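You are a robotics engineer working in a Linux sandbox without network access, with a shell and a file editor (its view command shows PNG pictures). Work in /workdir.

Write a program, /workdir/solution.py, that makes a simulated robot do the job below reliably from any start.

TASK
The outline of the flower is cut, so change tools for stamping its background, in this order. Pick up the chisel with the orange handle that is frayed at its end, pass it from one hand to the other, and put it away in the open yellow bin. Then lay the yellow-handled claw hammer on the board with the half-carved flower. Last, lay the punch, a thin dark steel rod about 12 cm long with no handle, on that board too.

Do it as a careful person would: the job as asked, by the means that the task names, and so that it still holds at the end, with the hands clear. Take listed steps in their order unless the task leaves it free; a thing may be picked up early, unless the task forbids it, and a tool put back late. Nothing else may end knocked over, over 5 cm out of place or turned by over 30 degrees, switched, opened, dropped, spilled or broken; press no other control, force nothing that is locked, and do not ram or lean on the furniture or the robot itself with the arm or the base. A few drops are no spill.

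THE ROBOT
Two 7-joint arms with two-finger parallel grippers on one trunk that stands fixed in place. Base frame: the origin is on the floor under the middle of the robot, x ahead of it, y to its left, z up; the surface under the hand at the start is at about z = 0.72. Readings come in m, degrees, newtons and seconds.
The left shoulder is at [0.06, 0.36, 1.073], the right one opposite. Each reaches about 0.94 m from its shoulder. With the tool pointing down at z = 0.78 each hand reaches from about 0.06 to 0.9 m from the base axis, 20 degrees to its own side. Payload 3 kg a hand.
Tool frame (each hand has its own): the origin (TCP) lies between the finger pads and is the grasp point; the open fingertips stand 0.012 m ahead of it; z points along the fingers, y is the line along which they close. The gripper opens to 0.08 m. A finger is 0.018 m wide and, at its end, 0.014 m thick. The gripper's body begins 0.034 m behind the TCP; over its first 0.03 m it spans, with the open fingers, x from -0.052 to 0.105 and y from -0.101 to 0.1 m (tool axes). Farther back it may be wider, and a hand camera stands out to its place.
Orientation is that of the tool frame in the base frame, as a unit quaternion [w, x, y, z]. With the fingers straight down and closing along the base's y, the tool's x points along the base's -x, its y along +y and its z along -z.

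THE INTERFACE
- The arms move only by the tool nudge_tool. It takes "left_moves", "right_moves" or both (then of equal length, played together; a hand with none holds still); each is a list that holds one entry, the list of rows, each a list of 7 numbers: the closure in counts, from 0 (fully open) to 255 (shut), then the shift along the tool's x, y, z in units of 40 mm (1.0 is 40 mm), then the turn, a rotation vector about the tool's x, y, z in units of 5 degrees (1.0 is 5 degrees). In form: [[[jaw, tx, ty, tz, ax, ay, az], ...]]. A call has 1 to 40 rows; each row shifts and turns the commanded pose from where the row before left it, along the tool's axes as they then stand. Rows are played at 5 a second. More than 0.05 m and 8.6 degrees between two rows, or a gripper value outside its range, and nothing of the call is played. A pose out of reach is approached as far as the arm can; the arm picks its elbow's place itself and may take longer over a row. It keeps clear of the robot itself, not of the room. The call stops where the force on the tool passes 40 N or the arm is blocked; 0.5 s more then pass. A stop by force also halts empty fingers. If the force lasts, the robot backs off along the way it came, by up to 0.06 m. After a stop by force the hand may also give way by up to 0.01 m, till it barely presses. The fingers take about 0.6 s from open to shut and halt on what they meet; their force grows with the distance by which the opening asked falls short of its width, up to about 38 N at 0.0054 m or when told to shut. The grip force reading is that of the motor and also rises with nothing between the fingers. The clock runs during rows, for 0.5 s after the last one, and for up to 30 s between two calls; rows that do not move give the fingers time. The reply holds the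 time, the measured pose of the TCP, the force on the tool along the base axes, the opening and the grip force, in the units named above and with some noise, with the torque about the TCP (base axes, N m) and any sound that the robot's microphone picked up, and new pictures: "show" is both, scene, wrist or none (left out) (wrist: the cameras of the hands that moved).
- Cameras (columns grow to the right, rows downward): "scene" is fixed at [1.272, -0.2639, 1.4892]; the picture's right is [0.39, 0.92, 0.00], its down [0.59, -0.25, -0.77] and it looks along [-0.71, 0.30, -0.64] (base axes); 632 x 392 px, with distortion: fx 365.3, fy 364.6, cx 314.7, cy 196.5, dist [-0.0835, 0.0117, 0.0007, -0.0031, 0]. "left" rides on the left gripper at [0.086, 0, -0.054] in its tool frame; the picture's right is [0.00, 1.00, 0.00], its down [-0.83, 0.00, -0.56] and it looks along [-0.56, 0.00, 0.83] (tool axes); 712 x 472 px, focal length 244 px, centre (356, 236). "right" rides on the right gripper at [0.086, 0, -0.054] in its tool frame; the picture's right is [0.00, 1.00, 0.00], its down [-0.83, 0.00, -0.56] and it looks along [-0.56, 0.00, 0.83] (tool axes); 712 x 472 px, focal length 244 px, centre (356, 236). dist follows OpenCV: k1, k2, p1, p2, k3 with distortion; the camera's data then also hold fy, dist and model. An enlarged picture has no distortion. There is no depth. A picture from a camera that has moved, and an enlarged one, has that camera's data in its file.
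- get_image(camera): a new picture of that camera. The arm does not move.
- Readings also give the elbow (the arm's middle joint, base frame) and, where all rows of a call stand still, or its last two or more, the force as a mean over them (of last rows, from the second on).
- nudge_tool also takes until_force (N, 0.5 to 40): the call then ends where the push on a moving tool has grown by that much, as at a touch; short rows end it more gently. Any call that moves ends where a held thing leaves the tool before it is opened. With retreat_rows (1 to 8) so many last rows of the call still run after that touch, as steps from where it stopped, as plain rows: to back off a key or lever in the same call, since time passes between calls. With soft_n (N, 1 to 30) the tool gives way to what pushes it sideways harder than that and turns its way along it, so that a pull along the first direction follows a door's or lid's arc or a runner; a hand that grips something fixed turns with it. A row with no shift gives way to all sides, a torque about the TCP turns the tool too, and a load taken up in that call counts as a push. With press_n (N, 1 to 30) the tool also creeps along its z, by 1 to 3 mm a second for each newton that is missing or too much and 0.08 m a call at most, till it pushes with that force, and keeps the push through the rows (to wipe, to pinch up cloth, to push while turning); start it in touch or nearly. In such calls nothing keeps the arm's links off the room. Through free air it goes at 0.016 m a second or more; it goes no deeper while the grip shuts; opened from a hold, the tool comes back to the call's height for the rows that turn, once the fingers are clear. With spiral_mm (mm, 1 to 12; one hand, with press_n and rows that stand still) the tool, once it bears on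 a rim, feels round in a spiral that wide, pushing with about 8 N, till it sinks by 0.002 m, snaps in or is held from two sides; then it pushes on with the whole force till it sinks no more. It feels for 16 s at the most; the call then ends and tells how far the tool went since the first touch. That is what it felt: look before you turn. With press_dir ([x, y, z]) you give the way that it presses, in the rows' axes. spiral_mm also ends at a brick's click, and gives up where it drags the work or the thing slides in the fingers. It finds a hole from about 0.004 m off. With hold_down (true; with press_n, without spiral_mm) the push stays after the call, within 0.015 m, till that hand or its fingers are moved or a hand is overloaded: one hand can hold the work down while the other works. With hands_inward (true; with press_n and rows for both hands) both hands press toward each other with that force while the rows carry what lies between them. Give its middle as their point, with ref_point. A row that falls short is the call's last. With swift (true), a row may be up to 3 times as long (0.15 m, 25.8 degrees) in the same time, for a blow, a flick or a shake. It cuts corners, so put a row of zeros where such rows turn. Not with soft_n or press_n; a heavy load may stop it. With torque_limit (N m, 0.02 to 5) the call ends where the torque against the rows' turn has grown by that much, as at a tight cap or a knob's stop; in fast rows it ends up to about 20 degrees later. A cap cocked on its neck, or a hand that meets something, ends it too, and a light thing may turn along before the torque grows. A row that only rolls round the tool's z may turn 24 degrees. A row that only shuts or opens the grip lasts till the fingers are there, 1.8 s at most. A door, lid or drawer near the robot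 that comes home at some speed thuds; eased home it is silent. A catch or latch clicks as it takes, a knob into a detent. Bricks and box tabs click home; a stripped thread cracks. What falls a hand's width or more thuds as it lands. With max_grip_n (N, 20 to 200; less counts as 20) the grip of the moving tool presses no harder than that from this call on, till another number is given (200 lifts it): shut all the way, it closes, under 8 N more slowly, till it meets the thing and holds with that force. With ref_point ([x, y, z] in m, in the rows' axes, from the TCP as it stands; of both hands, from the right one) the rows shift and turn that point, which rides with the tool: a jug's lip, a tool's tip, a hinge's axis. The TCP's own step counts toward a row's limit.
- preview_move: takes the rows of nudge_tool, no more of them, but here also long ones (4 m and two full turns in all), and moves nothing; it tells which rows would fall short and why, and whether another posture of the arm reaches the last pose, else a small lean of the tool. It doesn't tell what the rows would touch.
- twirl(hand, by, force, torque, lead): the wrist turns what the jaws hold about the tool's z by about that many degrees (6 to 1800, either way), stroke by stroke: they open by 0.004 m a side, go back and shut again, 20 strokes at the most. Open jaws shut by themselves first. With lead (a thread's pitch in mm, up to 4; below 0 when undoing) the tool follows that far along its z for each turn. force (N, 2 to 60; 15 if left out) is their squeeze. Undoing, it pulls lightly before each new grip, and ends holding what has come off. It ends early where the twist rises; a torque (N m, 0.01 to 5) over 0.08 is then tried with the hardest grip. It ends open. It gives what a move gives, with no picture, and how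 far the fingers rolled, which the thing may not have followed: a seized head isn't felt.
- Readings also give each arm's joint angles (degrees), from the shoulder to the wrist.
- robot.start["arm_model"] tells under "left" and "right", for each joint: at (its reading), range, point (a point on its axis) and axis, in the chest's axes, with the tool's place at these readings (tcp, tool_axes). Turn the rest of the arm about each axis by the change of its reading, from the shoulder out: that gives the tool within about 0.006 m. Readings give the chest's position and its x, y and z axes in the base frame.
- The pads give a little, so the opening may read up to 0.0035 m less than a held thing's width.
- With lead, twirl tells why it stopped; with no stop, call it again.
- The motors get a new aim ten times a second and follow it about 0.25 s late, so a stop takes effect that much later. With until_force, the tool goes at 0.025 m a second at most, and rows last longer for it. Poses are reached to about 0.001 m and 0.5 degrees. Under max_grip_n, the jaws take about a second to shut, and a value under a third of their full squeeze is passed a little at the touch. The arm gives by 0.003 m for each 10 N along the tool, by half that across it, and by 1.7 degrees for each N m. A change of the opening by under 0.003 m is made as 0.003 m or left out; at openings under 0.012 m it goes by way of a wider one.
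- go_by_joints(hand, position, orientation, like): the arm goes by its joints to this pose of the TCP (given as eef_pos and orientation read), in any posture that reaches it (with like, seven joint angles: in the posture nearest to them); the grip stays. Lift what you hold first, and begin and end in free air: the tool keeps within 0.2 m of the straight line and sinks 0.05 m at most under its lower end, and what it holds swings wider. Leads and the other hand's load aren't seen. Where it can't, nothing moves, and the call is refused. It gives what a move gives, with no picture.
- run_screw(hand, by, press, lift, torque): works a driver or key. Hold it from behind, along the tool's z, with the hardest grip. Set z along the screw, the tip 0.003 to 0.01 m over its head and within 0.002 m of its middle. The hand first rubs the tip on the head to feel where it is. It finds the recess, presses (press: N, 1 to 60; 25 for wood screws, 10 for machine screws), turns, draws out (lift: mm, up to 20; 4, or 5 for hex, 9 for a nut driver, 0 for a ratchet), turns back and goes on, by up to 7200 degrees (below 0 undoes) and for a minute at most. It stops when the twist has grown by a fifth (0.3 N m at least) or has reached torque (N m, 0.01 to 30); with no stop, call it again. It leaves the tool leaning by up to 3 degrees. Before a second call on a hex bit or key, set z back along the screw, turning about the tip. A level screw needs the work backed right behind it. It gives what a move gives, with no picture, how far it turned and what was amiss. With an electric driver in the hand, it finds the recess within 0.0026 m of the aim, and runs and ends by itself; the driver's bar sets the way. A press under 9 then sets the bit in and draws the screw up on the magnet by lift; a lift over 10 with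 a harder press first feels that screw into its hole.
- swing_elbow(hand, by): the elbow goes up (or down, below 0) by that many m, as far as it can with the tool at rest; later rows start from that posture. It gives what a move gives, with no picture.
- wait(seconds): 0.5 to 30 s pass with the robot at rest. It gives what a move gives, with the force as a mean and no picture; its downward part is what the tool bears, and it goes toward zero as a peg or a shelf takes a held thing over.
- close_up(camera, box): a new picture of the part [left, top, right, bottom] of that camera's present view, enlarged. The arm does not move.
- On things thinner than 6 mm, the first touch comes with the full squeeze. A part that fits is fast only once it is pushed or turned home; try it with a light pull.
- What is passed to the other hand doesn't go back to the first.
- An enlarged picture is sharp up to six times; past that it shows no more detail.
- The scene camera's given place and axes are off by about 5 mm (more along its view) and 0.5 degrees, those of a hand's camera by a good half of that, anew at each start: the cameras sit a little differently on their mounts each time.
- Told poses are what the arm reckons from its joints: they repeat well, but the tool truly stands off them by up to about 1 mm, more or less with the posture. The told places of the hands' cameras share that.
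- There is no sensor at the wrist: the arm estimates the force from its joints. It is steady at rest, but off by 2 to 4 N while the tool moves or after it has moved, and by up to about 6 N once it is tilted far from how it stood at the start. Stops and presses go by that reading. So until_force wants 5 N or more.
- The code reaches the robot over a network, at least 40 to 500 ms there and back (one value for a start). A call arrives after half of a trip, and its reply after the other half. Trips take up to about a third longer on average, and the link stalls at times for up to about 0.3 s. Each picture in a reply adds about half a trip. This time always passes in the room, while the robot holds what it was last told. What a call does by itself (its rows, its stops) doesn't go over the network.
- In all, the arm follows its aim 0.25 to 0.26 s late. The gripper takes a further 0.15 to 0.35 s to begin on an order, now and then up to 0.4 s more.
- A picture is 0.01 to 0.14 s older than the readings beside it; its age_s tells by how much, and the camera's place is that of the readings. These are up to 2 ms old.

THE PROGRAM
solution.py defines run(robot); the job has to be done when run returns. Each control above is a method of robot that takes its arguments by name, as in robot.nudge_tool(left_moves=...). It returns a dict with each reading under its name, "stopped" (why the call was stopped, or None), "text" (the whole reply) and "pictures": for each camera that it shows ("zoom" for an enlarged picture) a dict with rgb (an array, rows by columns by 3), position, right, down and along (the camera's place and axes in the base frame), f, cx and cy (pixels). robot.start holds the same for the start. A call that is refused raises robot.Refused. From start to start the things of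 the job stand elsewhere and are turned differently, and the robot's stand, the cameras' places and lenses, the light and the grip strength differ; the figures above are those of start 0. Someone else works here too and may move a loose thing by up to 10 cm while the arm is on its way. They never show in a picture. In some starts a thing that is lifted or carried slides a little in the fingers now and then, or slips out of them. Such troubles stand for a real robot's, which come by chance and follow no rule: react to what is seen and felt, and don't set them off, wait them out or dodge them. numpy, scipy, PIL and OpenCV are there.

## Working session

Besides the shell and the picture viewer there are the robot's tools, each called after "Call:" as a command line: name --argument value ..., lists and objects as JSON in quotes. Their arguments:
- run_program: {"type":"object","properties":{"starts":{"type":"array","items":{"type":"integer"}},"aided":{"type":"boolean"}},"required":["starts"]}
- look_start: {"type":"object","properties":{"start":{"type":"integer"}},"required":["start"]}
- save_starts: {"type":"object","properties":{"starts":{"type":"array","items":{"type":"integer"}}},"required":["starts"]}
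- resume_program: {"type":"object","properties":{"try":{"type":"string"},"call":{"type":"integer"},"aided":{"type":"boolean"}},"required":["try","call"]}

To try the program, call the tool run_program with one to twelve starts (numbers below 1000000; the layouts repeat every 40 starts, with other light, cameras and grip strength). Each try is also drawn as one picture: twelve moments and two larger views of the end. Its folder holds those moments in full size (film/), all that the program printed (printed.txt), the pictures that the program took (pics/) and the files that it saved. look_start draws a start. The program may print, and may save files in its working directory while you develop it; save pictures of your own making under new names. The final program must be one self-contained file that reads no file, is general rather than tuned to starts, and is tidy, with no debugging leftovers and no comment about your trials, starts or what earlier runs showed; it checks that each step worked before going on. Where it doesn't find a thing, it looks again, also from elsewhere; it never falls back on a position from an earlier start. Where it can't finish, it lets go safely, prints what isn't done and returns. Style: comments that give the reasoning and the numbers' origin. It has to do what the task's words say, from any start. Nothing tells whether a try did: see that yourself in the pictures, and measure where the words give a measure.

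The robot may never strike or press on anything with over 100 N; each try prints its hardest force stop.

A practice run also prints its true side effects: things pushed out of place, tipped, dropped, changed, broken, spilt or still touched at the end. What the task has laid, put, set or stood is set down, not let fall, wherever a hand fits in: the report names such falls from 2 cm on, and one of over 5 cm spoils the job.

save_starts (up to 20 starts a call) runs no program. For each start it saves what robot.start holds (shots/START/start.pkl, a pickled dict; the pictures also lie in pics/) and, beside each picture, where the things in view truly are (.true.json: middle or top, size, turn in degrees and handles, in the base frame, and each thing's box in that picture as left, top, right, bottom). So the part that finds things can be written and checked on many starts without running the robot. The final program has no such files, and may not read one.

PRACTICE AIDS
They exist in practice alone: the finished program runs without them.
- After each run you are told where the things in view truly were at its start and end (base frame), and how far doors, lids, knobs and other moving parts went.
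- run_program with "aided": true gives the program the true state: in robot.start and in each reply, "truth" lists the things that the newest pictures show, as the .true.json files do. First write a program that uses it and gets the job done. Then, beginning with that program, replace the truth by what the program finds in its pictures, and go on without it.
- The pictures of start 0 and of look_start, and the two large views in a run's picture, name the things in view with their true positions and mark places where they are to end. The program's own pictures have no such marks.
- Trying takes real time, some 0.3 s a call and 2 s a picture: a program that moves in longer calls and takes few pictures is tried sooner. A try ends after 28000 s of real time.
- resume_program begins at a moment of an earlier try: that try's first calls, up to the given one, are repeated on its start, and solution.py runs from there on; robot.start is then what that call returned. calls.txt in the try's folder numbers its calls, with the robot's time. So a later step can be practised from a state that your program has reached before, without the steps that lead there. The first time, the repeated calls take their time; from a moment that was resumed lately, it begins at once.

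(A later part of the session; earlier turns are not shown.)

```bash
cd /workdir; cat src/60_job.py
```

```text
# ---------------------------------------------------------------------------
# The job
# ---------------------------------------------------------------------------

# A camera sees 0.2 m round a spot well enough, so these spots cover the bench.
SCAN = list(grid([0.45, 0.65, 0.85], np.linspace(-0.42, 0.54, 6)))

# For one step. Every slip or drag uses up a try, and several may come in a row.
TRIES = 16


def count_near(spots, point, within):
    return sum(np.linalg.norm(np.subtract(spot[:2], point[:2])) < within for spot in spots)


class Job:
    """The steps, and what has been learnt about the bench on the way."""

    def __init__(self, robot):
        readings = dict(robot.start)
        self.hands = [Hand(robot, readings, name) for name in ("left", "right")]
        self.plan = Planner(self.hands)
        self.leads = {}                  # for each tool, the spots at which to look first
        self.doubts = defaultdict(list)  # and those at which it only seemed to lie
        self.vetoes = defaultdict(list)  # those at which a close look did not bear it out
        self.lost = defaultdict(int)     # how often a whole search has not turned it up
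        self.laid = {}                   # poses of the tools that were seen on the board
        self.taker = None                # the hand that the chisel was passed to

    # -- getting about --

    def holder(self, tool):
        return next((hand for hand in self.hands if hand.load is tool), None)

    def travel(self, hand, goals, costs, ends=None, alone=False):
        """Go to the best of the goals that there is a clear way to; returns its index."""
        index, way = self.plan.route(hand, goals, costs, ends, alone)
        hand.go(*way)
        return index

    def park(self, hand):
        """Up and out to the hand's own side, where it is in nobody's way."""
        side = hand.arm.side
        if side * hand.pose[1] < 0.55 or hand.pose[2] < 1.0:
            poses = grid([0.42], [0.62 * side], [1.08], -side * np.arange(4) * 45 * DEG, [0])
            costs = self.plan.rate(hand, poses) + np.abs(poses[:, 3] - hand.pose[3])
            self.travel(hand, poses, costs, alone=True)

    def make_room(self, hand, target):
        """Park the other hand if it is within two hands' widths of where this one is to work."""
        other = self.plan.other(hand)
        if other.arm.side * (other.pose[1] - target[1]) < 0.45:
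            self.park(other)

    def view(self, xy, distance):
        """A picture from over a spot, by the hand that is at work or else the nearer one."""
        hand = min(self.hands, key=lambda h: (not h.load, np.linalg.norm(h.arm.shoulder[:2] - xy)))
        self.make_room(hand, xy)
        self.travel(hand, *self.plan.viewpoints(hand, np.array([*xy, TABLE]), distance))
        if not hand.load and hand.opening < FULL_OPENING:
            hand.open(FULL_OPENING)
        return View(hand)

    def two_views(self, xy, distance):
        """Two pictures a step apart, which together tell heights as well."""
        first = self.view(xy, distance)
        self.travel(first.hand, *self.plan.side_steps(first, xy))
        return [first, View(first.hand)]

    # -- finding things --

    def seek(self, box, views):
        """The place of the bin or the board, from these views or else from all over the bench."""
        for spot in [None, *SCAN]:
            if spot is not None:
                views = [views[-1], self.view(spot, 0.42)]
            place = find_box(box, views)
            if place is not None:
                return place
        raise Setback(f"the {box.name} is nowhere to be seen")

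    def survey(self):
        """Find the bin and the board, and note where each tool seems to lie.

        Four looks take in the bench before the robot. From 0.4 m the cameras
        pass high over everything.
        """
        spots = [(0.55, 0.27), (0.85, 0.25), (0.55, -0.27), (0.85, -0.25)]
        views = [self.view(spot, 0.4) for spot in spots]
        self.plan.bin = self.seek(BIN, views)
        self.plan.board = self.seek(BOARD, views)
        for tool in (CHISEL, HAMMER, PUNCH):
            fits = [fit._replace(score=fit.score + looks_right(tool, [view], fit))
                    for view in views for fit in tool_fits(tool, [view], self.plan.support)[:3]]
            self.leads[tool] = [fit.where[:2] for fit in best_first(fits)[:4]]

    def search(self, tool):
        """A tool's pose and the views that showed it, or None if it is nowhere.

        Only a look from right above counts; anything like the tool that shows
        farther off is the next spot to look at. The thin punch needs a nearer look.
        """
        spots, looked = list(self.leads[tool]), []
        if self.lost[tool] < 2:
            spots += sorted(SCAN, key=lambda spot: np.linalg.norm(spot - self.leads[tool][0]))
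        while spots:
            spot = spots.pop(0)
            if count_near(looked, spot, 0.05):
                continue
            looked.append(spot)
            try:
                views = self.two_views(spot, 0.25 if tool is PUNCH else 0.32)
            except Slip:
                raise
            except Setback:
                continue
            # Two misses rule a spot out, unless the fit is plain and not a mere dark line.
            fits = [fit for fit in tool_fits(tool, views, self.plan.support)
                    if count_near(self.doubts[tool], fit.where, 0.02) < 2
                    or (fit.score > 0.55 and tool is not PUNCH)]
            if tool is CHISEL and fits and self.plan.in_bin(fits[0].where):
                # In the bin's shade only the handle stands out, but nothing there is like it.
                fits[0] = fits[0]._replace(score=fits[0].score + 0.15)
            right = [fit for fit in fits if looks_right(tool, views, fit, not self.lost[tool])]
            for pose, _ in right[:1]:
                if count_near(looked, pose, 0.09):
                    self.leads[tool] = [pose[:2]]
                    return pose, views
            spots[:0] = [fit.where[:2] for fit in right[:1] or fits[:2] if fit.score > 0.4]
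        self.doubts[tool].clear()
        self.lost[tool] += 1
        return None

    def locate(self, tool):
        found = self.search(tool)
        if not found:
            raise Setback(f"the {tool.name} is nowhere to be seen")
        return found

    def refit(self, box, views, old):
        """The place of the bin or the board in new views, or else from higher up."""
        place = follow_box(box, views, old)
        if place is None:
            place = follow_box(box, self.two_views(old[:2], 0.45), old)
        if place is None:
            raise Setback(f"the {box.name} cannot be made out")
        return place

    # -- picking up and setting down --

    def hover(self, choices, height):
        """Bring a hand over the best grip or drag that it can get to, and return that one."""
        for options in sorted(filter(None, choices), key=lambda options: options[0].cost):
            hand, poses = options[0].hand, np.array([option.pose for option in options])
            self.make_room(hand, poses[0])
            try:
                index, way = self.plan.route(hand, raised(poses, height),
                                             np.array([option.cost for option in options]), poses)
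            except Setback:
                continue
            hand.open(getattr(options[index], "opening", FULL_OPENING))
            hand.go(*way)
            return options[index]
        return None

    def choices(self, hands, tool, found, style, onward):
        """For each hand its grips; onward(grip) is the cost of going on from one."""
        pose, views = found
        clutter, choices = clutter_around(views[0], tool, pose), []
        for hand in hands:
            later, grips = {}, []
            for grip in self.plan.grips(hand, tool, pose, style, clutter):
                if grip.hold not in later and len(later) < 8:
                    later[grip.hold] = onward(grip)
                if np.isfinite(later.get(grip.hold, np.inf)):
                    grips.append(grip._replace(cost=grip.cost + later[grip.hold]))
            choices.append(sorted(grips, key=lambda grip: grip.cost))
        return choices

    def draw_out(self, hands, tool, found, style):
        """Draw a tool that none of hands can take to a better place.

        0.003 m below the touch, the fingertip presses with 4 to 9 N.
        """
        pose, views = found
        clutter = clutter_around(views[0], tool, pose)
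        shifts, costs = self.plan.shifts(hands, tool, pose, style, clutter)
        drag = self.hover([self.plan.drags(hand, tool, pose, shifts, costs, clutter)
                           for hand in self.hands], 0.03)
        if drag is None:
            raise Setback(f"no hand can get at the {tool.name}")
        hand = drag.hand
        touched = hand.feel(raised(drag.pose, -0.007), creep=0.014)
        if touched and hand.pose[2] < drag.pose[2] + 0.007:
            pressed = raised(hand.pose, -0.003)
            hand.feel(pressed, force=20)
            hand.open(FULL_OPENING - 2 * drag.closing)
            if drag.shift.any():
                hand.feel(shifted(hand.pose, drag.shift), force=20)
        else:
            hand.failed.append(drag.pose)
        hand.go(raised(hand.pose, 0.04))

    def close_in(self, grip, tool, found):
        """Come down over a grip with two more looks; returns the grip's pose as they show it."""
        hand, goal, (pose, views) = grip.hand, grip.pose, found
        for height in (HOVER, 0.04):
            if height < HOVER:
                hand.go(raised(goal, height))
            view = View(hand)
            seen = confirm(tool, view, pose)
            if seen is None:
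                # The hand's own shadow can hide a dark tool. If it was found at the
                # same spot once more, it has not been moved.
                if not count_near(self.vetoes[tool], found[0], 0.012):
                    self.vetoes[tool].append(found[0])
                    raise Setback(f"the {tool.name} is no longer where it was")
            elif pose[4] != tool.dip:
                # One picture alone cannot tell how far away a leaning tool is.
                views = [*views, view]
                seen = refine(tool, views, pose, self.plan.support).where
                old, new = points_on(np.array([pose, seen]), np.array([[grip.hold.station, 0]]))
                goal, pose = goal + [*(new - old)[0], 0, 0], seen
            elif height == HOVER:
                goal, pose = moved_along(goal, place_of(pose), place_of(seen)), seen
        return goal

    def pick(self, hands, tool, found, style, onward):
        """Take up a tool that was found, and return the hand that has it."""
        grip = self.hover(self.choices(hands, tool, found, style, onward), HOVER)
        if grip is None:
            self.draw_out(hands, tool, found, style)
            raise Setback(f"the {tool.name} lay where no hand could take it")
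        hand, pose, goal = grip.hand, found[0], self.close_in(grip, tool, found)
        hold, expected = grip.hold, tool.width_at(grip.hold.station)
        if hand.feel(goal, creep=0.005):
            hold = hold._replace(depth=hold.depth + hand.pose[2] - goal[2])
            if hold.depth > deepest(expected):
                hand.failed.append(goal)
                self.doubts[tool].append(pose)
                raise Setback(f"the fingers came down on something by the {tool.name}")
            hand.go(raised(hand.pose, 0.0015))
        # The pads give by up to 0.0035 m, and a blade is 0.003 m or 0.012 m by how it lies.
        width = hand.shut()
        if width < EMPTY or abs(width - expected) > 0.008:
            hand.open(grip.opening)
            hand.failed.append(goal)
            self.doubts[tool].append(pose)
            raise Setback(f"the fingers missed the {tool.name}")
        hand.take(tool, hold)
        if self.plan.in_bin(pose):
            hand.go(at_height(goal, hand.carry_height + BIN_RIM - BOARD_TOP))
        else:
            hand.taken_from = goal
            hand.go(at_height(goal, max(hand.carry_height, goal[2] + 0.03)))
        return hand

    def set_down(self, hand, goal):
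        """Lower the load till it bears, let go and rise.

        A tool that has swung round in the fingers is levelled by what it comes down
        on; the hammer takes 12 N for that. If it jams on its end, the hand goes on
        slantwise, away from that end. The aim lies deep enough to reach the bench.
        """
        if np.linalg.norm(hand.pose[:2] - goal[:2]) > 0.01 or abs(hand.pose[3] - goal[3]) > 5 * DEG:
            self.travel(hand, at_height(goal[None], hand.carry_height), np.zeros(1), goal[None])
        force = 12 if hand.load is HAMMER else 8
        away = (-np.sign(hand.load.heavy_end(hand.hold))
                * heading(place_of(held_pose(goal, hand.hold))[2]))
        for _ in range(2):
            touched = hand.feel(raised(goal, -0.035), force=force, creep=0.049)
            # It may have slid down in the fingers, but no farther than to their tips.
            high = hand.pose[2] - goal[2]
            if touched and high < TIP - PAD + hand.width / 2:
                hand.open(hand.width + 0.014)
                hand.go(raised(hand.pose, HOVER))
                return
            goal = goal + [*away * high / 2, 0, 0, 0]
        hand.failed.append(goal)
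        raise Setback(f"the {hand.load.name} does not come to lie")

    def put_back(self, hand):
        self.make_room(hand, hand.taken_from)
        self.leads[hand.load] = [hand.taken_from[:2]]
        self.set_down(hand, hand.taken_from)

    # -- the chisel --

    def hand_over(self, giver):
        """The giver holds the chisel upright and the other hand takes it from above."""
        taker = self.plan.other(giver)
        self.park(taker)
        self.travel(giver, *self.plan.meeting(giver, taker))
        goals = taking_poses(held_pose(giver.pose, giver.hold))
        above = raised(goals, 0.06)
        taker.open(FULL_OPENING)
        index = self.travel(taker, above, self.plan.rate(taker, above), goals)
        giver.check_load()
        giver.hold = station_by_butt(giver)
        goal = goals[index]
        goal[:3] = taking_poses(held_pose(giver.pose, giver.hold))[0, :3]
        if taker.feel(goal):
            # The tip has met the hand's body; it belongs 0.012 m farther out.
            taker.go(raised(taker.pose, 0.012))
        if taker.shut() < EMPTY:
            taker.open(FULL_OPENING)
            taker.go(raised(goal, 0.1))
            self.park(taker)
            self.put_back(giver)
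            raise Setback("the blade was missed")
        taker.take(CHISEL, HANGING)
        self.taker = taker
        taker.taken_from = at_height(goal, self.plan.support(goal[:2]) + 0.02)
        giver.open(0.06)
        giver.go(backed_off(giver.pose, 0.1))
        taker.check_load()

    def put_in_bin(self, hand):
        """Look at the bin from over its rim, lower the chisel till its butt bears, and let go."""
        self.make_room(hand, self.plan.bin)
        for _ in range(4):
            planned, hold = self.plan.bin, hand.hold
            ways, costs = self.plan.bin_ways(hand, hold)
            costs += 0.4 * np.abs(ways[:, 0, 3] - hand.pose[3])
            index = self.travel(hand, ways[:, 0], costs)
            view = View(hand)
            if hold.dip != HANGING.dip:
                hand.hold = dip_by_handle(hand, view)
            self.plan.bin = self.refit(BIN, [view], planned)
            if about_same(planned, self.plan.bin) and abs(hand.hold.dip - hold.dip) < 10 * DEG:
                break
        else:
            raise Setback("the bin does not stay where it was seen")
        way = moved_along(ways[index], planned, self.plan.bin)
        self.travel(hand, way[:1], np.zeros(1))
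        if hold.dip == HANGING.dip:
            # The height at which the butt meets the floor tells how far the blade has slid.
            touched = hand.feel(raised(way[1], -0.025), creep=0.04)
            slid = hand.pose[2] - way[1, 2] + 0.004
            if not touched or slid > 0.03:
                hand.go(at_height(hand.pose, way[0, 2]))
                raise Setback("the chisel did not find the bin's floor")
            hand.hold = hold._replace(station=hold.station + slid)
            way = self.plan.bin_ways(hand, hand.hold)[0][index]
            way[:, 3] = hand.pose[3]
        if len(way) > 2:
            hand.feel(*way[1:-1], force=14)
        if hand.feel(way[-1], force=12, creep=0.006) and hand.pose[2] > way[-1, 2] + 0.004:
            hand.failed.append(way[-1])
            hand.go(at_height(hand.pose, way[0, 2]))
            raise Setback("the chisel met something on its way into the bin")
        hand.open(hand.width + 0.02)
        self.leads[CHISEL] = [self.plan.bin[:2]]
        hand.go(raised(hand.pose, 0.1))

    def stray_chisel(self):
        """The chisel as found, or None if it is in the bin with no blade sticking out.

        The walls may hide it, so if it was let go over the bin and is nowhere else, it is in.
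        """
        if not self.plan.in_bin(np.array([*self.leads[CHISEL][0], TABLE])):
            found = self.locate(CHISEL)
        elif found := self.search(CHISEL):
            self.plan.bin = self.refit(BIN, found[1], self.plan.bin)
        else:
            return None
        pose, views = found
        if pose[4] < -75 * DEG:
            # That steep, it stands upright on its butt and any heading will do: so it is
            # given the one at which the fingers close along the unsure line of sight.
            x, y = pose[:2] - views[-1].origin[:2]
            pose[3:] = wrap(np.arctan2(-x, y), np.pi), -np.pi / 2
        if self.plan.in_bin(pose) and not self.plan.grips(
                self.taker, CHISEL, pose, BY_BLADE, clutter_around(views[0], CHISEL, pose)):
            return None
        return found

    def stow_chisel(self):
        """Once it has been passed, only the taking hand may pick the chisel up again."""
        def into_bin(hand):
            return self.plan.bin_ways(hand, HANGING)[1].min()

        def by_blade(grip):
            too_flat = np.inf if grip.hold.dip > 0 else 4 * shortfall(grip.hold.dip, BIN_DIP)
            return too_flat + into_bin(grip.hand)
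        if not self.taker:
            if not self.holder(CHISEL):
                giver = self.pick(self.hands, CHISEL, self.locate(CHISEL), BY_HANDLE,
                                  lambda grip: into_bin(self.plan.other(grip.hand)))
                giver.hold = station_by_butt(giver)
            self.hand_over(self.holder(CHISEL))
        for _ in range(3):
            if self.taker.load:
                self.put_in_bin(self.taker)
            found = self.stray_chisel()
            if not found:
                return
            self.pick([self.taker], CHISEL, found, BY_BLADE, by_blade)
            self.taker.hold = dip_by_handle(self.taker, View(self.taker))
        raise Setback("the chisel does not stay in the bin")

    # -- the hammer and the punch --

    def look_at_board(self):
        """See where the board is, and which of the tools laid on it lie within its edges.

        The hammer's outline has the claw on both sides, hence the 0.01 m of grace.
        """
        view = self.view(self.plan.board[:2], 0.32)
        self.plan.board = self.refit(BOARD, [view], self.plan.board)
        for tool, pose in list(self.laid.items()):
            self.leads[tool] = [self.laid.pop(tool)[:2]]
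            seen = confirm(tool, view, pose)
            pose = self.locate(tool)[0] if seen is None else seen
            if board_margin(tool, pose, self.plan.board) > -0.01:
                self.laid[tool] = pose

    def lay(self, tool):
        """Lay the hammer or the punch on the board, and see that it lies there."""
        def places(hand, hold):
            return self.plan.board_places(hand, tool, hold, self.laid.get(HAMMER))
        hand = self.holder(tool)
        if hand:
            self.look_at_board()
        else:
            self.laid.pop(tool, None)
            hand = self.pick(self.hands, tool, self.locate(tool),
                             BY_NECK if tool is HAMMER else BY_SHANK,
                             lambda grip: places(grip.hand, grip.hold)[1].min(initial=np.inf))
        self.make_room(hand, self.plan.board)
        for _ in range(3):
            planned = self.plan.board
            poses, costs = places(hand, hand.hold)
            above = at_height(poses, hand.carry_height + 0.01)
            goal = poses[self.travel(hand, above, costs, poses)]
            view = View(hand)
            # A handle that has swung up blinds the camera; then the look afterwards has to do.
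            may_blind = tool is HAMMER and np.cos(hand.hold.dip) < 0
            if may_blind and follow_box(BOARD, [view], planned) is None:
                break
            self.plan.board = self.refit(BOARD, [view], planned)
            if about_same(planned, self.plan.board):
                break
        else:
            raise Setback("the board does not stay where it was seen")
        self.set_down(hand, goal)
        self.laid[tool] = tool.lying(place_of(held_pose(hand.pose, hand.hold)), BOARD_TOP)
        self.look_at_board()
        if tool not in self.laid:
            raise Setback(f"the {tool.name} is not on the board")

    # -- the whole --

    def persist(self, step, *args):
        """Try a step till it works, and tell whether it did.

        A grip that has led nowhere twice is given up for another one.
        """
        stuck = 0
        for _ in range(TRIES):
            try:
                if stuck >= 2:
                    stuck = 0
                    self.free_hands()
                step(*args)
                return True
            except Slip as slip:
                print(f"Once more: {slip}.")
                self.leads[slip.tool] = slip.spots
            except (Setback, ValueError, IndexError) as setback:
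                # numpy raises the last two where a picture leaves nothing to choose from.
                print(f"Once more: {setback}.")
            stuck = stuck + 1 if any(hand.load for hand in self.hands) else 0
        return False

    def work(self):
        """Do the steps in their order; returns those that are not done."""
        todo = ["putting the chisel into the bin", "laying the hammer", "laying the punch"]
        if not (self.persist(self.survey) and self.persist(self.stow_chisel)):
            return todo
        for _ in range(3):
            if not self.persist(self.lay, HAMMER):
                return todo[1:]
            if not self.persist(self.lay, PUNCH):
                return todo[2:]
            if HAMMER in self.laid:
                return []
        return todo[1:2]

    def free_hands(self):
        """Set down whatever is held, where it was taken from."""
        for hand in self.hands:
            if hand.load:
                self.put_back(hand)
                hand.failed.append(hand.taken_from)

    def clear_hands(self):
        """Let go safely and park both hands, first the one that is nearer its own side."""
        self.free_hands()
        for hand in sorted(self.hands, key=lambda hand: -hand.arm.side * hand.pose[1]):
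            self.park(hand)


def run(robot):
    job = Job(robot)
    left_over = job.work()
    if not job.persist(job.clear_hands):
        left_over.append("clearing the hands")
    print(f"Not done: {', '.join(left_over)}." if left_over else "The job is done.")
```

```bash
cd /workdir; cat src/10_geometry.py src/40_hand.py
```

```text
# ---------------------------------------------------------------------------
# Poses and the arm's model
# ---------------------------------------------------------------------------
# Every pose of a hand is five numbers: x, y, z of the TCP, yaw and pitch. The
# closing axis always stays level. Yaw is the heading of the tool's -x, the
# side away from the camera; it is not wrapped, so that it also tells how far
# the wrist is wound. Pitch leans the fingertips toward the camera's side.

def tool_axes(poses):
    """The tool frame's axes, as columns, at each of poses."""
    poses = np.asarray(poses, float)
    c, s = np.cos(poses[..., 3]), np.sin(poses[..., 3])
    cp, sp = np.cos(poses[..., 4]), np.sin(poses[..., 4])
    x = np.stack([-c * cp, -s * cp, sp], -1)
    y = np.stack([-s, c, 0 * c], -1)
    z = np.stack([-c * sp, -s * sp, -cp], -1)
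    return np.stack([x, y, z], -1)


def heading(yaw):
    return np.stack([np.cos(yaw), np.sin(yaw)], -1)


def across(yaw):
    return heading(yaw + np.pi / 2)


def wrap(angle, period=2 * np.pi):
    return (angle + period / 2) % period - period / 2


def to_local(xy, place):
    """Points in the frame of a thing whose place is (x, y, yaw)."""
    d = np.asarray(xy)[..., :2] - place[:2]
    return np.stack([d @ heading(place[2]), d @ across(place[2])], -1)


def to_world(uv, place):
    uv = np.asarray(uv)
    return place[:2] + uv[..., :1] * heading(place[2]) + uv[..., 1:2] * across(place[2])


def grid(*axes):
    return np.stack(np.meshgrid(*axes, indexing="ij"), -1).reshape(-1, len(axes))


def unit(v):
    return v / np.linalg.norm(v, axis=-1, keepdims=True)


def hand_spheres():
    """The gripper's body as spheres (x, y, z, radius) in the tool frame.

    The body is 0.044 m thick and 0.206 m wide; the block on its back and the
    camera on its stalk make up the span from x = -0.052 to 0.105 m.
    """
    body = grid([-0.012, 0.012], np.linspace(-0.093, 0.093, 11), [-0.044, -0.07, -0.1], [0.01])
    block = grid([-0.044], [-0.01, 0.01], [-0.052, -0.077], [0.009])
    camera = [[0.093, 0, -0.062, 0.026], [0.055, 0, -0.085, 0.012]]
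    handles = grid([0], [-0.075, 0.075], [-0.125], [0.025])
    return np.vstack([body, block, camera, handles])


def hand_points(poses, x, y, z):
    """Points given in the tool frame, at each of poses."""
    local = np.stack(np.broadcast_arrays(x, y, z), -1)
    return poses[..., None, :3] + local @ np.swapaxes(tool_axes(poses), -1, -2)


def finger_points(poses, opening):
    """The middles of both fingertips and both knuckles, at each of poses.

    A fingertip is 0.014 m thick; toward the body the finger bends 0.01 m outward.
    """
    half = np.broadcast_to(opening, poses.shape[:-1])[..., None] / 2
    y = (half + [0.007, 0.007, 0.017, 0.017]) * [-1, 1, -1, 1]
    return hand_points(poses, 0, y, [PAD, PAD, -0.022, -0.022])


def low_corners(poses):
    """Points along the lower edges of the gripper's body, at each of poses."""
    local = np.vstack([grid([-0.014, 0.014], np.linspace(-0.09, 0.09, 9), [-0.042]),
                       [[-0.044, 0, -0.052], [0.093, 0, -0.046]]])
    return hand_points(poses, *local.T)


class Arm:
    """Kinematics from robot.start["arm_model"], for many postures at once."""

    def __init__(self, start, hand):
        model = start["arm_model"][hand]
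        chest, origin = np.array(start["chest axes"]), np.array(start["chest position"])
        self.side = 1 if hand == "left" else -1
        self.rest = np.radians(model["at"])
        self.limits = np.radians(model["range"])
        self.points = origin + np.array(model["point"]) @ chest
        self.axes = unit(np.array(model["axis"]) @ chest)
        self.tcp = origin + np.array(model["tcp"]) @ chest
        self.tool = (np.array(model["tool_axes"]) @ chest).T
        self.shoulder = self.points[0]
        self.cross = np.cross(np.eye(3), self.axes[:, None])
        self.link_of, self.spheres = self.link_spheres()
        self.outline = self.spheres[:, 3] > 0.02

    def link_spheres(self):
        """Elbow, forearm and wrist as spheres, sized from pictures; the forearm bulges inward."""
        elbow, wrist, down = self.points[3], self.points[4], self.tool[:, 2]
        ahead, inward = -self.side * self.axes[4], -self.side * self.axes[5]
        knuckle = self.tcp + down * ((wrist - self.tcp) @ down)
        rows = [(3, elbow + 0.05 * k * self.axes[3], 0.062) for k in (-1, 1)]
        rows += [(4, wrist - a * ahead + b * inward, r) for a, b, r in (
            (0.29, 0, 0.06), (0.22, 0, 0.06), (0.17, 0.04, 0.05), (0.12, 0.075, 0.042),
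            (0.06, 0.085, 0.045), (0, 0.085, 0.052), (0, 0.045, 0.052), (0, 0, 0.05))]
        rows += [(5, knuckle + d * down, 0.05) for d in (-0.03, 0.01, 0.05)]
        rows += [(5, (knuckle + wrist) / 2, 0.05), (6, knuckle + 0.075 * down, 0.046)]
        rows += [(6, self.tcp + self.tool @ s[:3], s[3]) for s in hand_spheres()]
        return (np.array([r[0] for r in rows]), np.array([[*r[1], r[2]] for r in rows]))

    def links(self, q):
        """Turn and shift of each link from where it was at the start."""
        turn, shift = np.tile(np.eye(3), (len(q), 1, 1)), np.zeros((len(q), 3))
        turns, shifts = [], []
        for j, k in enumerate(self.cross):
            a = (q[:, j] - self.rest[j])[:, None, None]
            step = np.eye(3) + np.sin(a) * k + (1 - np.cos(a)) * (k @ k)
            pivot = shift + turn @ self.points[j]
            turn = turn @ step
            shift = pivot - turn @ self.points[j]
            turns.append(turn)
            shifts.append(shift)
        return np.stack(turns, 1), np.stack(shifts, 1)

    def solve(self, poses, q, steps):
        """Damped least squares from postures q, as the arm itself follows rows.

        Returns the postures and whether each one reaches its pose.
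        """
        want, q = tool_axes(poses), q.copy()
        low, high = (self.limits + [JOINT_MARGIN, -JOINT_MARGIN]).T
        for step in range(steps + 1):
            turn, shift = self.links(q)
            tcp = shift[:, 6] + turn[:, 6] @ self.tcp
            have = turn[:, 6] @ self.tool
            twist = 0.5 * np.cross(have, want, axis=1).sum(2)
            # A radian counts as 0.2 m, the distance from the wrist to the TCP.
            error = np.hstack([poses[:, :3] - tcp, 0.2 * twist])
            size = np.linalg.norm(error, axis=1)
            if step == steps or (size < 1e-4).all():
                break
            axes = np.einsum("njab,jb->nja", turn, self.axes)
            pivots = shift + np.einsum("njab,jb->nja", turn, self.points)
            jac = np.concatenate([np.cross(axes, tcp[:, None] - pivots), 0.2 * axes], 2)
            gram = jac.transpose(0, 2, 1) @ jac + (1e-5 + 0.02 * size)[:, None, None] * np.eye(6)
            q = np.clip(q + (jac @ np.linalg.solve(gram, error[..., None]))[..., 0], low, high)
        upright = (have * want).sum((1, 2)) > 2
        return q, (size < 0.0007) & upright

    def postures(self, poses):
        """Elbow-up postures for poses, and whether they reach them."""
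        d = poses[:, :2] - self.shoulder[:2]
        bearing = np.arctan2(d[:, 1], d[:, 0])
        # First guess: turned toward the pose, and the straighter the farther that is.
        far = np.clip((np.linalg.norm(d, axis=1) - 0.4) / 0.45, 0, 1)
        q = np.zeros((len(poses), 7))
        q[:, 0] = -self.side * bearing
        q[:, 1], q[:, 3], q[:, 5] = 0.2 + far, 2.5 - 1.4 * far, 0.6
        q[:, 6] = self.side * (poses[:, 3] - bearing)
        wound = (q[:, 6] < self.limits[6, 0] - 0.5) | (q[:, 6] > self.limits[6, 1] + 0.5)
        q, reached = self.solve(poses, q, 25)
        return q, reached & ~wound

    def body(self, q):
        """Centres of the spheres at postures q."""
        turn, shift = self.links(q)
        return shift[:, self.link_of] + np.einsum(
            "nsab,sb->nsa", turn[:, self.link_of], self.spheres[:, :3])


def gap_to_bin(points, place):
    """Distance of points from the bin, taken as a solid box."""
    out = np.abs(to_local(points, place)) - [BIN_LENGTH / 2, BIN_WIDTH / 2]
    out = np.concatenate([out, points[..., 2:] - BIN_RIM], -1)
    return np.linalg.norm(np.maximum(out, 0), axis=-1) + np.minimum(out.max(-1), 0)


# ---------------------------------------------------------------------------
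# Moving a hand
# ---------------------------------------------------------------------------

# Shut on nothing, the fingers read under 0.0005 m; the blade's flat is 0.003 m.
EMPTY = 0.0008


class Hand:
    """One arm: its readings, its rows, its fingers and what they hold."""

    def __init__(self, robot, readings, name):
        self.robot, self.readings, self.name = robot, readings, name
        self.arm = Arm(robot.start, name)
        self.opening = FULL_OPENING
        self.load = self.hold = None
        self.mount = None       # how far the camera sits off its told place
        self.cast = None        # and its gains of red, green and blue
        self.first_dip = 0.0    # the dip of the hold as the load was taken
        self.taken_from = None  # a pose at which the load can be put back
        self.failed = []        # poses at which the hand was held up

    def reading(self, what):
        return np.array(self.readings[f"{self.name}_{what}"], float)

    @property
    def q(self):
        return np.radians(self.reading("joint angles"))

    @property
    def width(self):
        return float(self.reading("grip_width"))

    @property
    def axes(self):
        return Rotation.from_quat(np.roll(self.reading("orientation"), -1)).as_matrix()

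    @property
    def pose(self):
        """The five numbers; the joints about the vertical tell how yaw is wound."""
        axes, q = self.axes, self.q
        wound = self.arm.side * (q[6] - q[0] - q[2])
        yaw = wound + wrap(np.arctan2(-axes[0, 1], axes[1, 1]) - wound)
        return np.array([*self.reading("eef_pos"), yaw, np.arctan2(axes[2, 0], -axes[2, 2])])

    @property
    def carry_height(self):
        """High enough to clear the board by 0.02 m even with a load that has swung round."""
        return max(CARRY, BOARD_TOP + 0.022 + self.load.hang(self.hold)) if self.load else CARRY

    def picture(self):
        return self.robot.get_image(camera=self.name)["pictures"][self.name]

    def play(self, rows, **options):
        """Play rows of shifts and turns, 40 to a call; returns why they stopped, if they did."""
        jaw = 255 * (1 - self.opening / FULL_OPENING)
        rows = [[jaw, *map(float, row)] for row in rows]
        for first in range(0, len(rows), 40):
            before = self.pose
            try:
                self.readings.update(self.robot.nudge_tool(
                    **{f"{self.name}_moves": [rows[first:first + 40]]}, **options))
            except self.robot.Refused as refusal:
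                raise Setback(f"a move was refused: {refusal}") from None
            stopped = self.readings["stopped"]
            if stopped and "left the tool" in stopped:
                # The fingers need a moment to shut on nothing.
                self.readings.update(self.robot.wait(seconds=1))
            self.check_load(before)
            if stopped:
                return stopped
        return None

    def check_load(self, *passed):
        """Fingers that have shut on nothing have lost their load, here or at a pose passed."""
        if self.load and self.width < EMPTY:
            tool, self.load = self.load, None
            raise Slip(tool, [held_pose(pose, self.hold)[:2] for pose in (self.pose, *passed)])

    def move(self, way, step, turn, **options):
        """Go through the poses of way in straight lines, in rows of at most step and turn."""
        last, axes, rows = self.pose, self.axes, []
        for goal in way:
            change = goal - last
            count = int(max(np.linalg.norm(change[:3]) / step,
                            np.linalg.norm(change[3:]) / turn)) + 1
            for pose in np.linspace(last, goal, count + 1)[1:]:
                new = tool_axes(pose)
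                rows.append([*axes.T @ change[:3] / count / 0.04,
                             *Rotation.from_matrix(axes.T @ new).as_rotvec() / (5 * DEG)])
                axes = new
            # The arm lags by a row; a still one keeps it from cutting the corner.
            rows.append([0] * 6)
            last = goal
        return self.play(rows, **options)

    def go(self, *way):
        """A move through free air, which has to arrive; a load is carried more gently.

        Rows count from the last aim, and that lies beyond a hand which presses on
        something. A second move makes up for it.
        """
        pace = (0.03, 6.5 * DEG) if self.load else (0.04, 8 * DEG)  # limit: 0.05 m, 8.6 degrees
        stopped = self.move(way, *pace)
        if not stopped and np.linalg.norm(self.pose[:3] - way[-1][:3]) > 0.004:
            stopped = self.move(way[-1:], *pace)
        if stopped or np.linalg.norm(self.pose[:3] - way[-1][:3]) > 0.008:
            self.failed.append(way[-1])
            raise Setback(f"the {self.name} hand did not arrive: {stopped or 'out of reach'}")

    def feel(self, *way, force=7, creep=0.0):
        """A slow move that ends at a touch; tells whether there was one.

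        7 N is safely above the reading's drift. The arm stops 0.3 s late and
        yields 0.3 mm a newton, so a last stretch on which a hard touch is to be
        expected is crept at 0.0015 m a row: that adds only 8 N.
        """
        *way, goal = way
        back = [self.pose, *way][-1] - goal
        way.append(goal + back * min(1, creep / np.linalg.norm(back[:3])))
        return bool(self.move(way, 0.02, 4 * DEG, until_force=force)
                    or creep and self.move([goal], 0.0015, 1 * DEG, until_force=force))

    def open(self, opening):
        self.load, self.opening = None, float(min(opening, FULL_OPENING))
        self.play([[0] * 6] * 2)

    def take(self, tool, hold):
        self.load, self.hold, self.first_dip = tool, hold, hold.dip

    def shut(self):
        """Shut with the full force, which steel and hardwood bear; returns the opening."""
        self.opening = 0.0
        self.play([[0] * 6] * 3)
        return self.width
```

```bash
cd /workdir; cat dev/logger.py; cat dev/util.py dev/exp.sh; sed -n 1,150p src/20_tools.py
```

```text
# ---- development logging ----
import pickle, sys, time
NAMES={'chisel':'flat chisel with the frayed handle','hammer':'claw hammer','punch':'matting punch','bin':'offcut bin','board':'half-carved flower board'}
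_LOG=[]; _T={}; _JOB=[]
np.set_printoptions(precision=3,suppress=True,linewidth=200)
def _note(r):
    for t in r.get('truth') or []:
        old=_T.get(t['name'])
        if old and np.linalg.norm(np.array(old['centre'])-t['centre'])>0.004 and not any(h.load and NAMES[h.load.name]==t['name'] for h in _JOB[0].hands) and 'pink' not in t['name'] and 'chip' not in t['name']:
            print('   MOVED',t['name'],old['centre'],old.get('yaw'),'->',t['centre'],t.get('yaw'),t.get('tilt'))
        _T[t['name']]=t
def _now(): return 't=%.0f'%_JOB[0].hands[0].readings['time_s']
def _true(n):
    t=_T.get(NAMES[n])
    if not t: return None
    y=(t['yaw']-90*(n in('hammer','bin')))*DEG; c=np.array(t['centre'][:2])
    return np.array([*(c-0.005*across(y)*(n=='hammer')),y])
def _err(n,p):
    t=_true(n)
    return '' if t is None else 'err %s'%np.round(np.r_[to_local(p,t)*1000,wrap(p[2]-t[2],np.pi if n in('board','punch') else 2*np.pi)/DEG],1)
def _picture(h):
    r=h.robot.get_image(camera=h.name); _note(r); p=dict(r['pictures'][h.name]); hands=_JOB[0].hands
    for g in hands:
        if g.load and NAMES[g.load.name] in _T:
            t=_T[NAMES[g.load.name]]; e=held_pose(g.pose,g.hold)
            print('   inhand',g.name,g.load.name,'off',g.axes.T@(np.array(t['centre'])-e[:3]),'tilt',t['tilt'],'exp',round(abs(wrap(e[4],np.pi))/DEG),'w',g.width,_now())
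    p['rgb']=cv2.imencode('.png',p['rgb'])[1]
    f=sys._getframe(2); why=[]
    while f and len(why)<3: why.append(f.f_code.co_name); f=f.f_back
    _LOG.append(dict(cam=h.name,pic=p,truth=dict(_T),seen=[t['name'] for t in r.get('truth') or []],hands=[dict(q=g.q,pose=g.pose,width=g.width,load=g.load and g.load.name,hold=g.hold and tuple(g.hold)) for g in hands],why='<'.join(why),bin=_JOB[0].plan.bin,board=_JOB[0].plan.board))
    return r['pictures'][h.name]
Hand.picture=_picture
def _wrap(owner,name,say):
    fn=owner[name] if isinstance(owner,dict) else getattr(owner,name)
    def new(*a,**k):
        out=fn(*a,**k)
        text=say(out,*a,**k)
        if text: print(' ',name,text,_now(),'pic',len(_LOG)-1)
        return out
    owner.__setitem__(name,new) if isinstance(owner,dict) else setattr(owner,name,new)
_G=globals()
for _n in ('find_box','follow_box'): _wrap(_G,_n,lambda o,box,views,old=None:f"{box.name} {o} {'' if o is None else _err(box.name,o)}")
_wrap(_G,'tool_fits',lambda o,tool,views,s:len(views)>1 and tool.name+' '+' | '.join('%s dip %.0f s%.2f f%.2f'%(f.where[:3],f.where[4]/DEG,f.score,np.fmax.reduce([firmness(tool,v,f.where) for v in views])) for f in o[:3:2])+' '+_err(tool.name,place_of(o[0].where))+' true z %s'%(_T.get(NAMES[tool.name]) or {'centre':[0]})['centre'][-1])
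def _conf(o,tool,view,pose):
    f=refine(tool,[view],pose)
    return f"{tool.name} {'OK' if o is not None else 'NO'} s{np.nanmean(tool_contrasts(tool,view,f.where[None])):.2f} shown {np.isfinite(tool_contrasts(tool,view,f.where[None])).mean():.2f} d {np.round(to_local(f.where,place_of(pose))*1000,1)} {wrap(f.where[3]-pose[3])/DEG:.1f} {_err(tool.name,place_of(f.where))}"
_wrap(_G,'confirm',_conf)
_wrap(_G,'station_by_butt',lambda o,h:'%.3f -> %.3f'%(h.hold.station,o.station))
_wrap(_G,'dip_by_handle',lambda o,h,v:'%.0f -> %.0f'%(h.hold.dip/DEG,o.dip/DEG))
_wrap(Job,'hover',lambda g,*a:'None' if g is None else f"{g.hand.name} {g.pose[:3]} yaw {g.pose[3]/DEG:.0f} pitch {g.pose[4]/DEG:.0f} cost {g.cost:.1f} "+(f"st {g.hold.station} depth {g.hold.depth:.4f} open {g.opening:.3f}" if isinstance(g,Grip) else f"DRAG {g.closing} {g.shift}"))
_wrap(Hand,'shut',lambda o,h:f"{h.name} {o}")
_wrap(Hand,'feel',lambda o,h,*way,**k:f"{h.name} {o} dz {h.pose[2]-way[-1][2]:.4f} z {h.pose[2]:.4f} F {h.reading('force')} {k}")
_wrap(Hand,'play',lambda o,h,rows,**k:o and not k and f"{h.name} STOPPED {o[:150]}")
_wrap(Job,'look_at_board',lambda o,s:' '.join(f"{t.name} margin {board_margin(t,p,s.plan.board):.3f}" for t,p in s.laid.items()))
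_init=Job.__init__
def _new_init(s,robot):
    _init(s,robot); _JOB.append(s); _note(robot.start)
Job.__init__=_new_init
_run=run
def run(robot):
    t0=time.time()
    try: _run(robot)
    finally:
        print('real',round(time.time()-t0),'cpu',round(time.process_time()),_now())
        pickle.dump(dict(log=_LOG,start={k:v for k,v in robot.start.items() if k!='pictures'}),open('log.pkl','wb'))
# the details go to a file, so that only setbacks are shown
import builtins
_DET=open('detail.txt','w')
def print(*a,**k):
    builtins.print(*a,file=_DET,flush=True)
    if not str(a[0]).startswith(' '): builtins.print(*a,_now())
import json,cv2,numpy as np,pickle
def load(path):
    path=path.replace('.png','')
    p=json.load(open(path+'.json')); p['rgb']=cv2.imread(path+'.png')[:,:,::-1].copy()
    for k in ('position','right','down','along'): p[k]=np.array(p[k])
    return p
def truth(s):
    T={}
    for c in ['scene','left','right']:
        for t in json.load(open(f'/workdir/shots/{s%40}/pics/000_{c}.true.json'))['things']: T[t['name']]=t
    return dict(chisel=T['flat chisel with the frayed handle'],bin=T['offcut bin'],hammer=T['claw hammer'],board=T['half-carved flower board'],punch=T['matting punch'])
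def proj(p,P):
    d=np.asarray(P)-p['position']; z=d@p['along']
    return np.stack([p['cx']+p['f']*(d@p['right'])/z,p['cy']+p['f']*(d@p['down'])/z],-1)
def ortho(p,c,yaw,z,hl,hw,res=0.00025,grid=True):
    a=np.radians(yaw); u=np.array([np.cos(a),np.sin(a),0]); v=np.array([np.sin(a),-np.cos(a),0])
    U,V=np.meshgrid(np.arange(-hl,hl,res),np.arange(-hw,hw,res))
    P=np.array([c[0],c[1],z])+U[...,None]*u+V[...,None]*v
    m=proj(p,P).astype(np.float32)-0.5
    im=cv2.remap(p['rgb'],m[...,0],m[...,1],cv2.INTER_LINEAR)[:,:,::-1].copy()
    im=(255*(im/255.)**0.7).astype(np.uint8)
    if grid:
        for k in range(-30,31):
            x=int((k*0.01+hl)/res); y=int((k*0.01+hw)/res)
            cv2.line(im,(x,0),(x,12 if k%5 else 25),(255,255,255),1); cv2.line(im,(0,y),(12 if k%5 else 25,y),(255,255,255),1)
            if k%2==0: cv2.putText(im,str(k),(x-5,38),0,0.4,(255,255,255),1); cv2.putText(im,str(k),(28,y+4),0,0.4,(255,255,255),1)
        cv2.drawMarker(im,(int(hl/res),int(hw/res)),(0,255,0),0,10)
    return im
#!/bin/bash
# exp.sh file : logging build with _run() replaced by the experiment
cd /workdir
cat src/[0-6]*.py dev/logger.py $1 > solution.py
python3 -m py_compile solution.py && wc -l solution.py
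# ---------------------------------------------------------------------------
# The three tools
# ---------------------------------------------------------------------------
# A tool's pose is five numbers as well: its middle, the heading of its axis,
# and how far that axis dips. A station is a distance along the axis from the
# middle. A hold tells how a tool sits in a hand: the station between the
# pads, how far ahead of the TCP that is, and the tool's dip at zero pitch
# (near pi if the axis points to the camera's side).

Hold = namedtuple("Hold", "station depth dip")


class Rod:
    """A rod with round ends: station and offset of both, their radii, its colour."""

    def __init__(self, start, end, radii, colour=None):
        self.start, self.end, self.radii, self.colour = start, end, radii, colour
        self.count = int(np.linalg.norm(np.subtract(end, start)) / 0.012) + 2


class Tool:
    """A tool as rods; the first is the one by which it is sought.

    It lies with its axis at height and dip, and balances at the station balance.
    """

    def __init__(self, name, rods, height, dip, balance, heavy_ends):
        self.name, self.rods, self.height, self.dip = name, rods, height, dip
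        self.balance, self.heavy_ends = balance, heavy_ends
        self.spheres = np.vstack([np.linspace((*rod.start, rod.radii[0]), (*rod.end, rod.radii[1]),
                                              rod.count) for rod in rods])

    def lying(self, places, support):
        """Poses of the tool at rest at places (x, y, yaw)."""
        x, y, yaw = np.moveaxis(np.asarray(places), -1, 0)
        return np.stack(np.broadcast_arrays(x, y, support + self.height, yaw, self.dip), -1)

    def grounded(self, poses, support):
        """The poses, raised or lowered till the tool just touches what is under it."""
        points = points_on(poses, self.spheres)
        sunk = (support(points) + self.spheres[:, 2] - points[..., 2]).max(-1)
        return at_height(poses, poses[..., 2] + sunk)

    def heavy_end(self, hold):
        """From the pads to the end that sinks if the tool swings round in them."""
        return max((end - hold.station for end in self.heavy_ends), key=abs)

    def hang(self, hold):
        """How far under the TCP that end then is."""
        return hold.depth + abs(self.heavy_end(hold))

    def width_at(self, station):
        on_axis = self.spheres[self.spheres[:, 1] == 0]
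        return 2 * on_axis[np.abs(on_axis[:, 0] - station).argmin(), 2]


# Shapes as measured on the tools. The chisel rests on its handle, with the
# blade dipping a little. The hammer may lie on either cheek, so its claw is
# given to both sides. The punch is square and cannot roll.
CHISEL = Tool("chisel", [Rod((-0.08, 0), (-0.007, 0), (0.0152, 0.0125), "orange"),
                         Rod((-0.1, -0.008), (-0.1, 0.008), (0.007, 0.007), "fibre"),
                         Rod((0.012, 0), (0.1, 0), (0.005, 0.005), "blade")],
              height=0.0138, dip=3.2 * DEG, balance=-0.04, heavy_ends=[-0.1055])
HAMMER = Tool("hammer", [Rod((-0.093, 0), (0.036, 0), (0.0135, 0.0135), "yellow"),
                         Rod((0.064, 0), (0.139, 0), (0.016, 0.016), "steel"),
                         Rod((-0.139, -0.045), (-0.139, 0.045), (0.013, 0.013), "steel"),
                         Rod((-0.13, 0.055), (-0.105, 0.062), (0.01, 0.01)),
                         Rod((-0.13, -0.055), (-0.105, -0.062), (0.01, 0.01))],
              height=0.014, dip=0.0, balance=-0.08, heavy_ends=[-0.1535])
PUNCH = Tool("punch", [Rod((-0.054, 0), (0.055, 0), (0.0055, 0.004), "steel")],
             height=0.005, dip=0.0, balance=0.0, heavy_ends=[-0.059, 0.059])


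def axis_of(poses):
    return -tool_axes(poses)[..., 0]


def points_on(poses, local):
    """Points (station, offset) of a tool at each of poses."""
    axes = tool_axes(poses)[..., None, :, :]
    return poses[..., None, :3] - local[:, :1] * axes[..., 0] + local[:, 1:2] * axes[..., 1]


def held_pose(hand_poses, hold):
    """Where a tool is that a hand holds."""
    station, depth, dip = (h[..., None] for h in np.broadcast_arrays(*hold))
    poses = np.concatenate([hand_poses[..., :3] + depth * tool_axes(hand_poses)[..., 2],
                            hand_poses[..., 3:] + dip * [0, 1]], -1)
    poses[..., :3] -= station * axis_of(poses)
    return poses


def holding_pose(poses, hold):
    """Where a hand must be for the tool that it holds to be at poses."""
    hand = np.array(poses, float)
    hand[..., :3] += hold.station * axis_of(hand)
    if np.cos(hold.dip) < 0:
        hand[..., 3] += np.pi
        hand[..., 4] = np.pi - hand[..., 4]
    hand[..., 4] = wrap(hand[..., 4] - hold.dip)
    hand[..., :3] -= hold.depth * tool_axes(hand)[..., 2]
    return hand


def windings(poses):
    """The poses with the wrist wound either way, and the row each one came from."""
    both = np.repeat(poses, 2, 0)
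    both[:, 3] = both[:, 3] % (2 * np.pi) - np.tile([0, 2 * np.pi], len(poses))
    return both, np.repeat(np.arange(len(poses)), 2)


def raised(poses, by):
    return poses + np.array([0, 0, by, 0, 0])


def shifted(poses, xy):
    return poses + np.asarray(xy) @ np.eye(2, 5)


def at_height(poses, z):
    poses = np.array(poses)
    poses[..., 2] = z
    return poses


def moved_along(poses, old, new):
    """Poses that keep their relation to a thing whose place changes from old to new."""
    poses = np.array(poses)
    poses[..., :2] = to_world(to_local(poses, old), new)
    poses[..., 3] += wrap(new[2] - old[2])
    return poses


def about_same(old, new):
    """Whether two places differ by no more than two looks at one thing may."""
    return np.linalg.norm(new[:2] - old[:2]) < 0.015 and abs(wrap(new[2] - old[2])) < 7 * DEG


def place_of(pose):
    """x, y and heading of a tool; past the upright, its axis points backward."""
    return np.array([*pose[:2], pose[3] + np.pi * (np.cos(pose[4]) < 0)])


def board_margin(tool, poses, board):
    """How far the tool's outline stays within the board's edges."""
    inside = [BOARD_LENGTH / 2, BOARD_WIDTH / 2] - np.abs(
        to_local(points_on(poses, tool.spheres), board))
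    return (inside.min(-1) - tool.spheres[:, 2]).min(-1)
```

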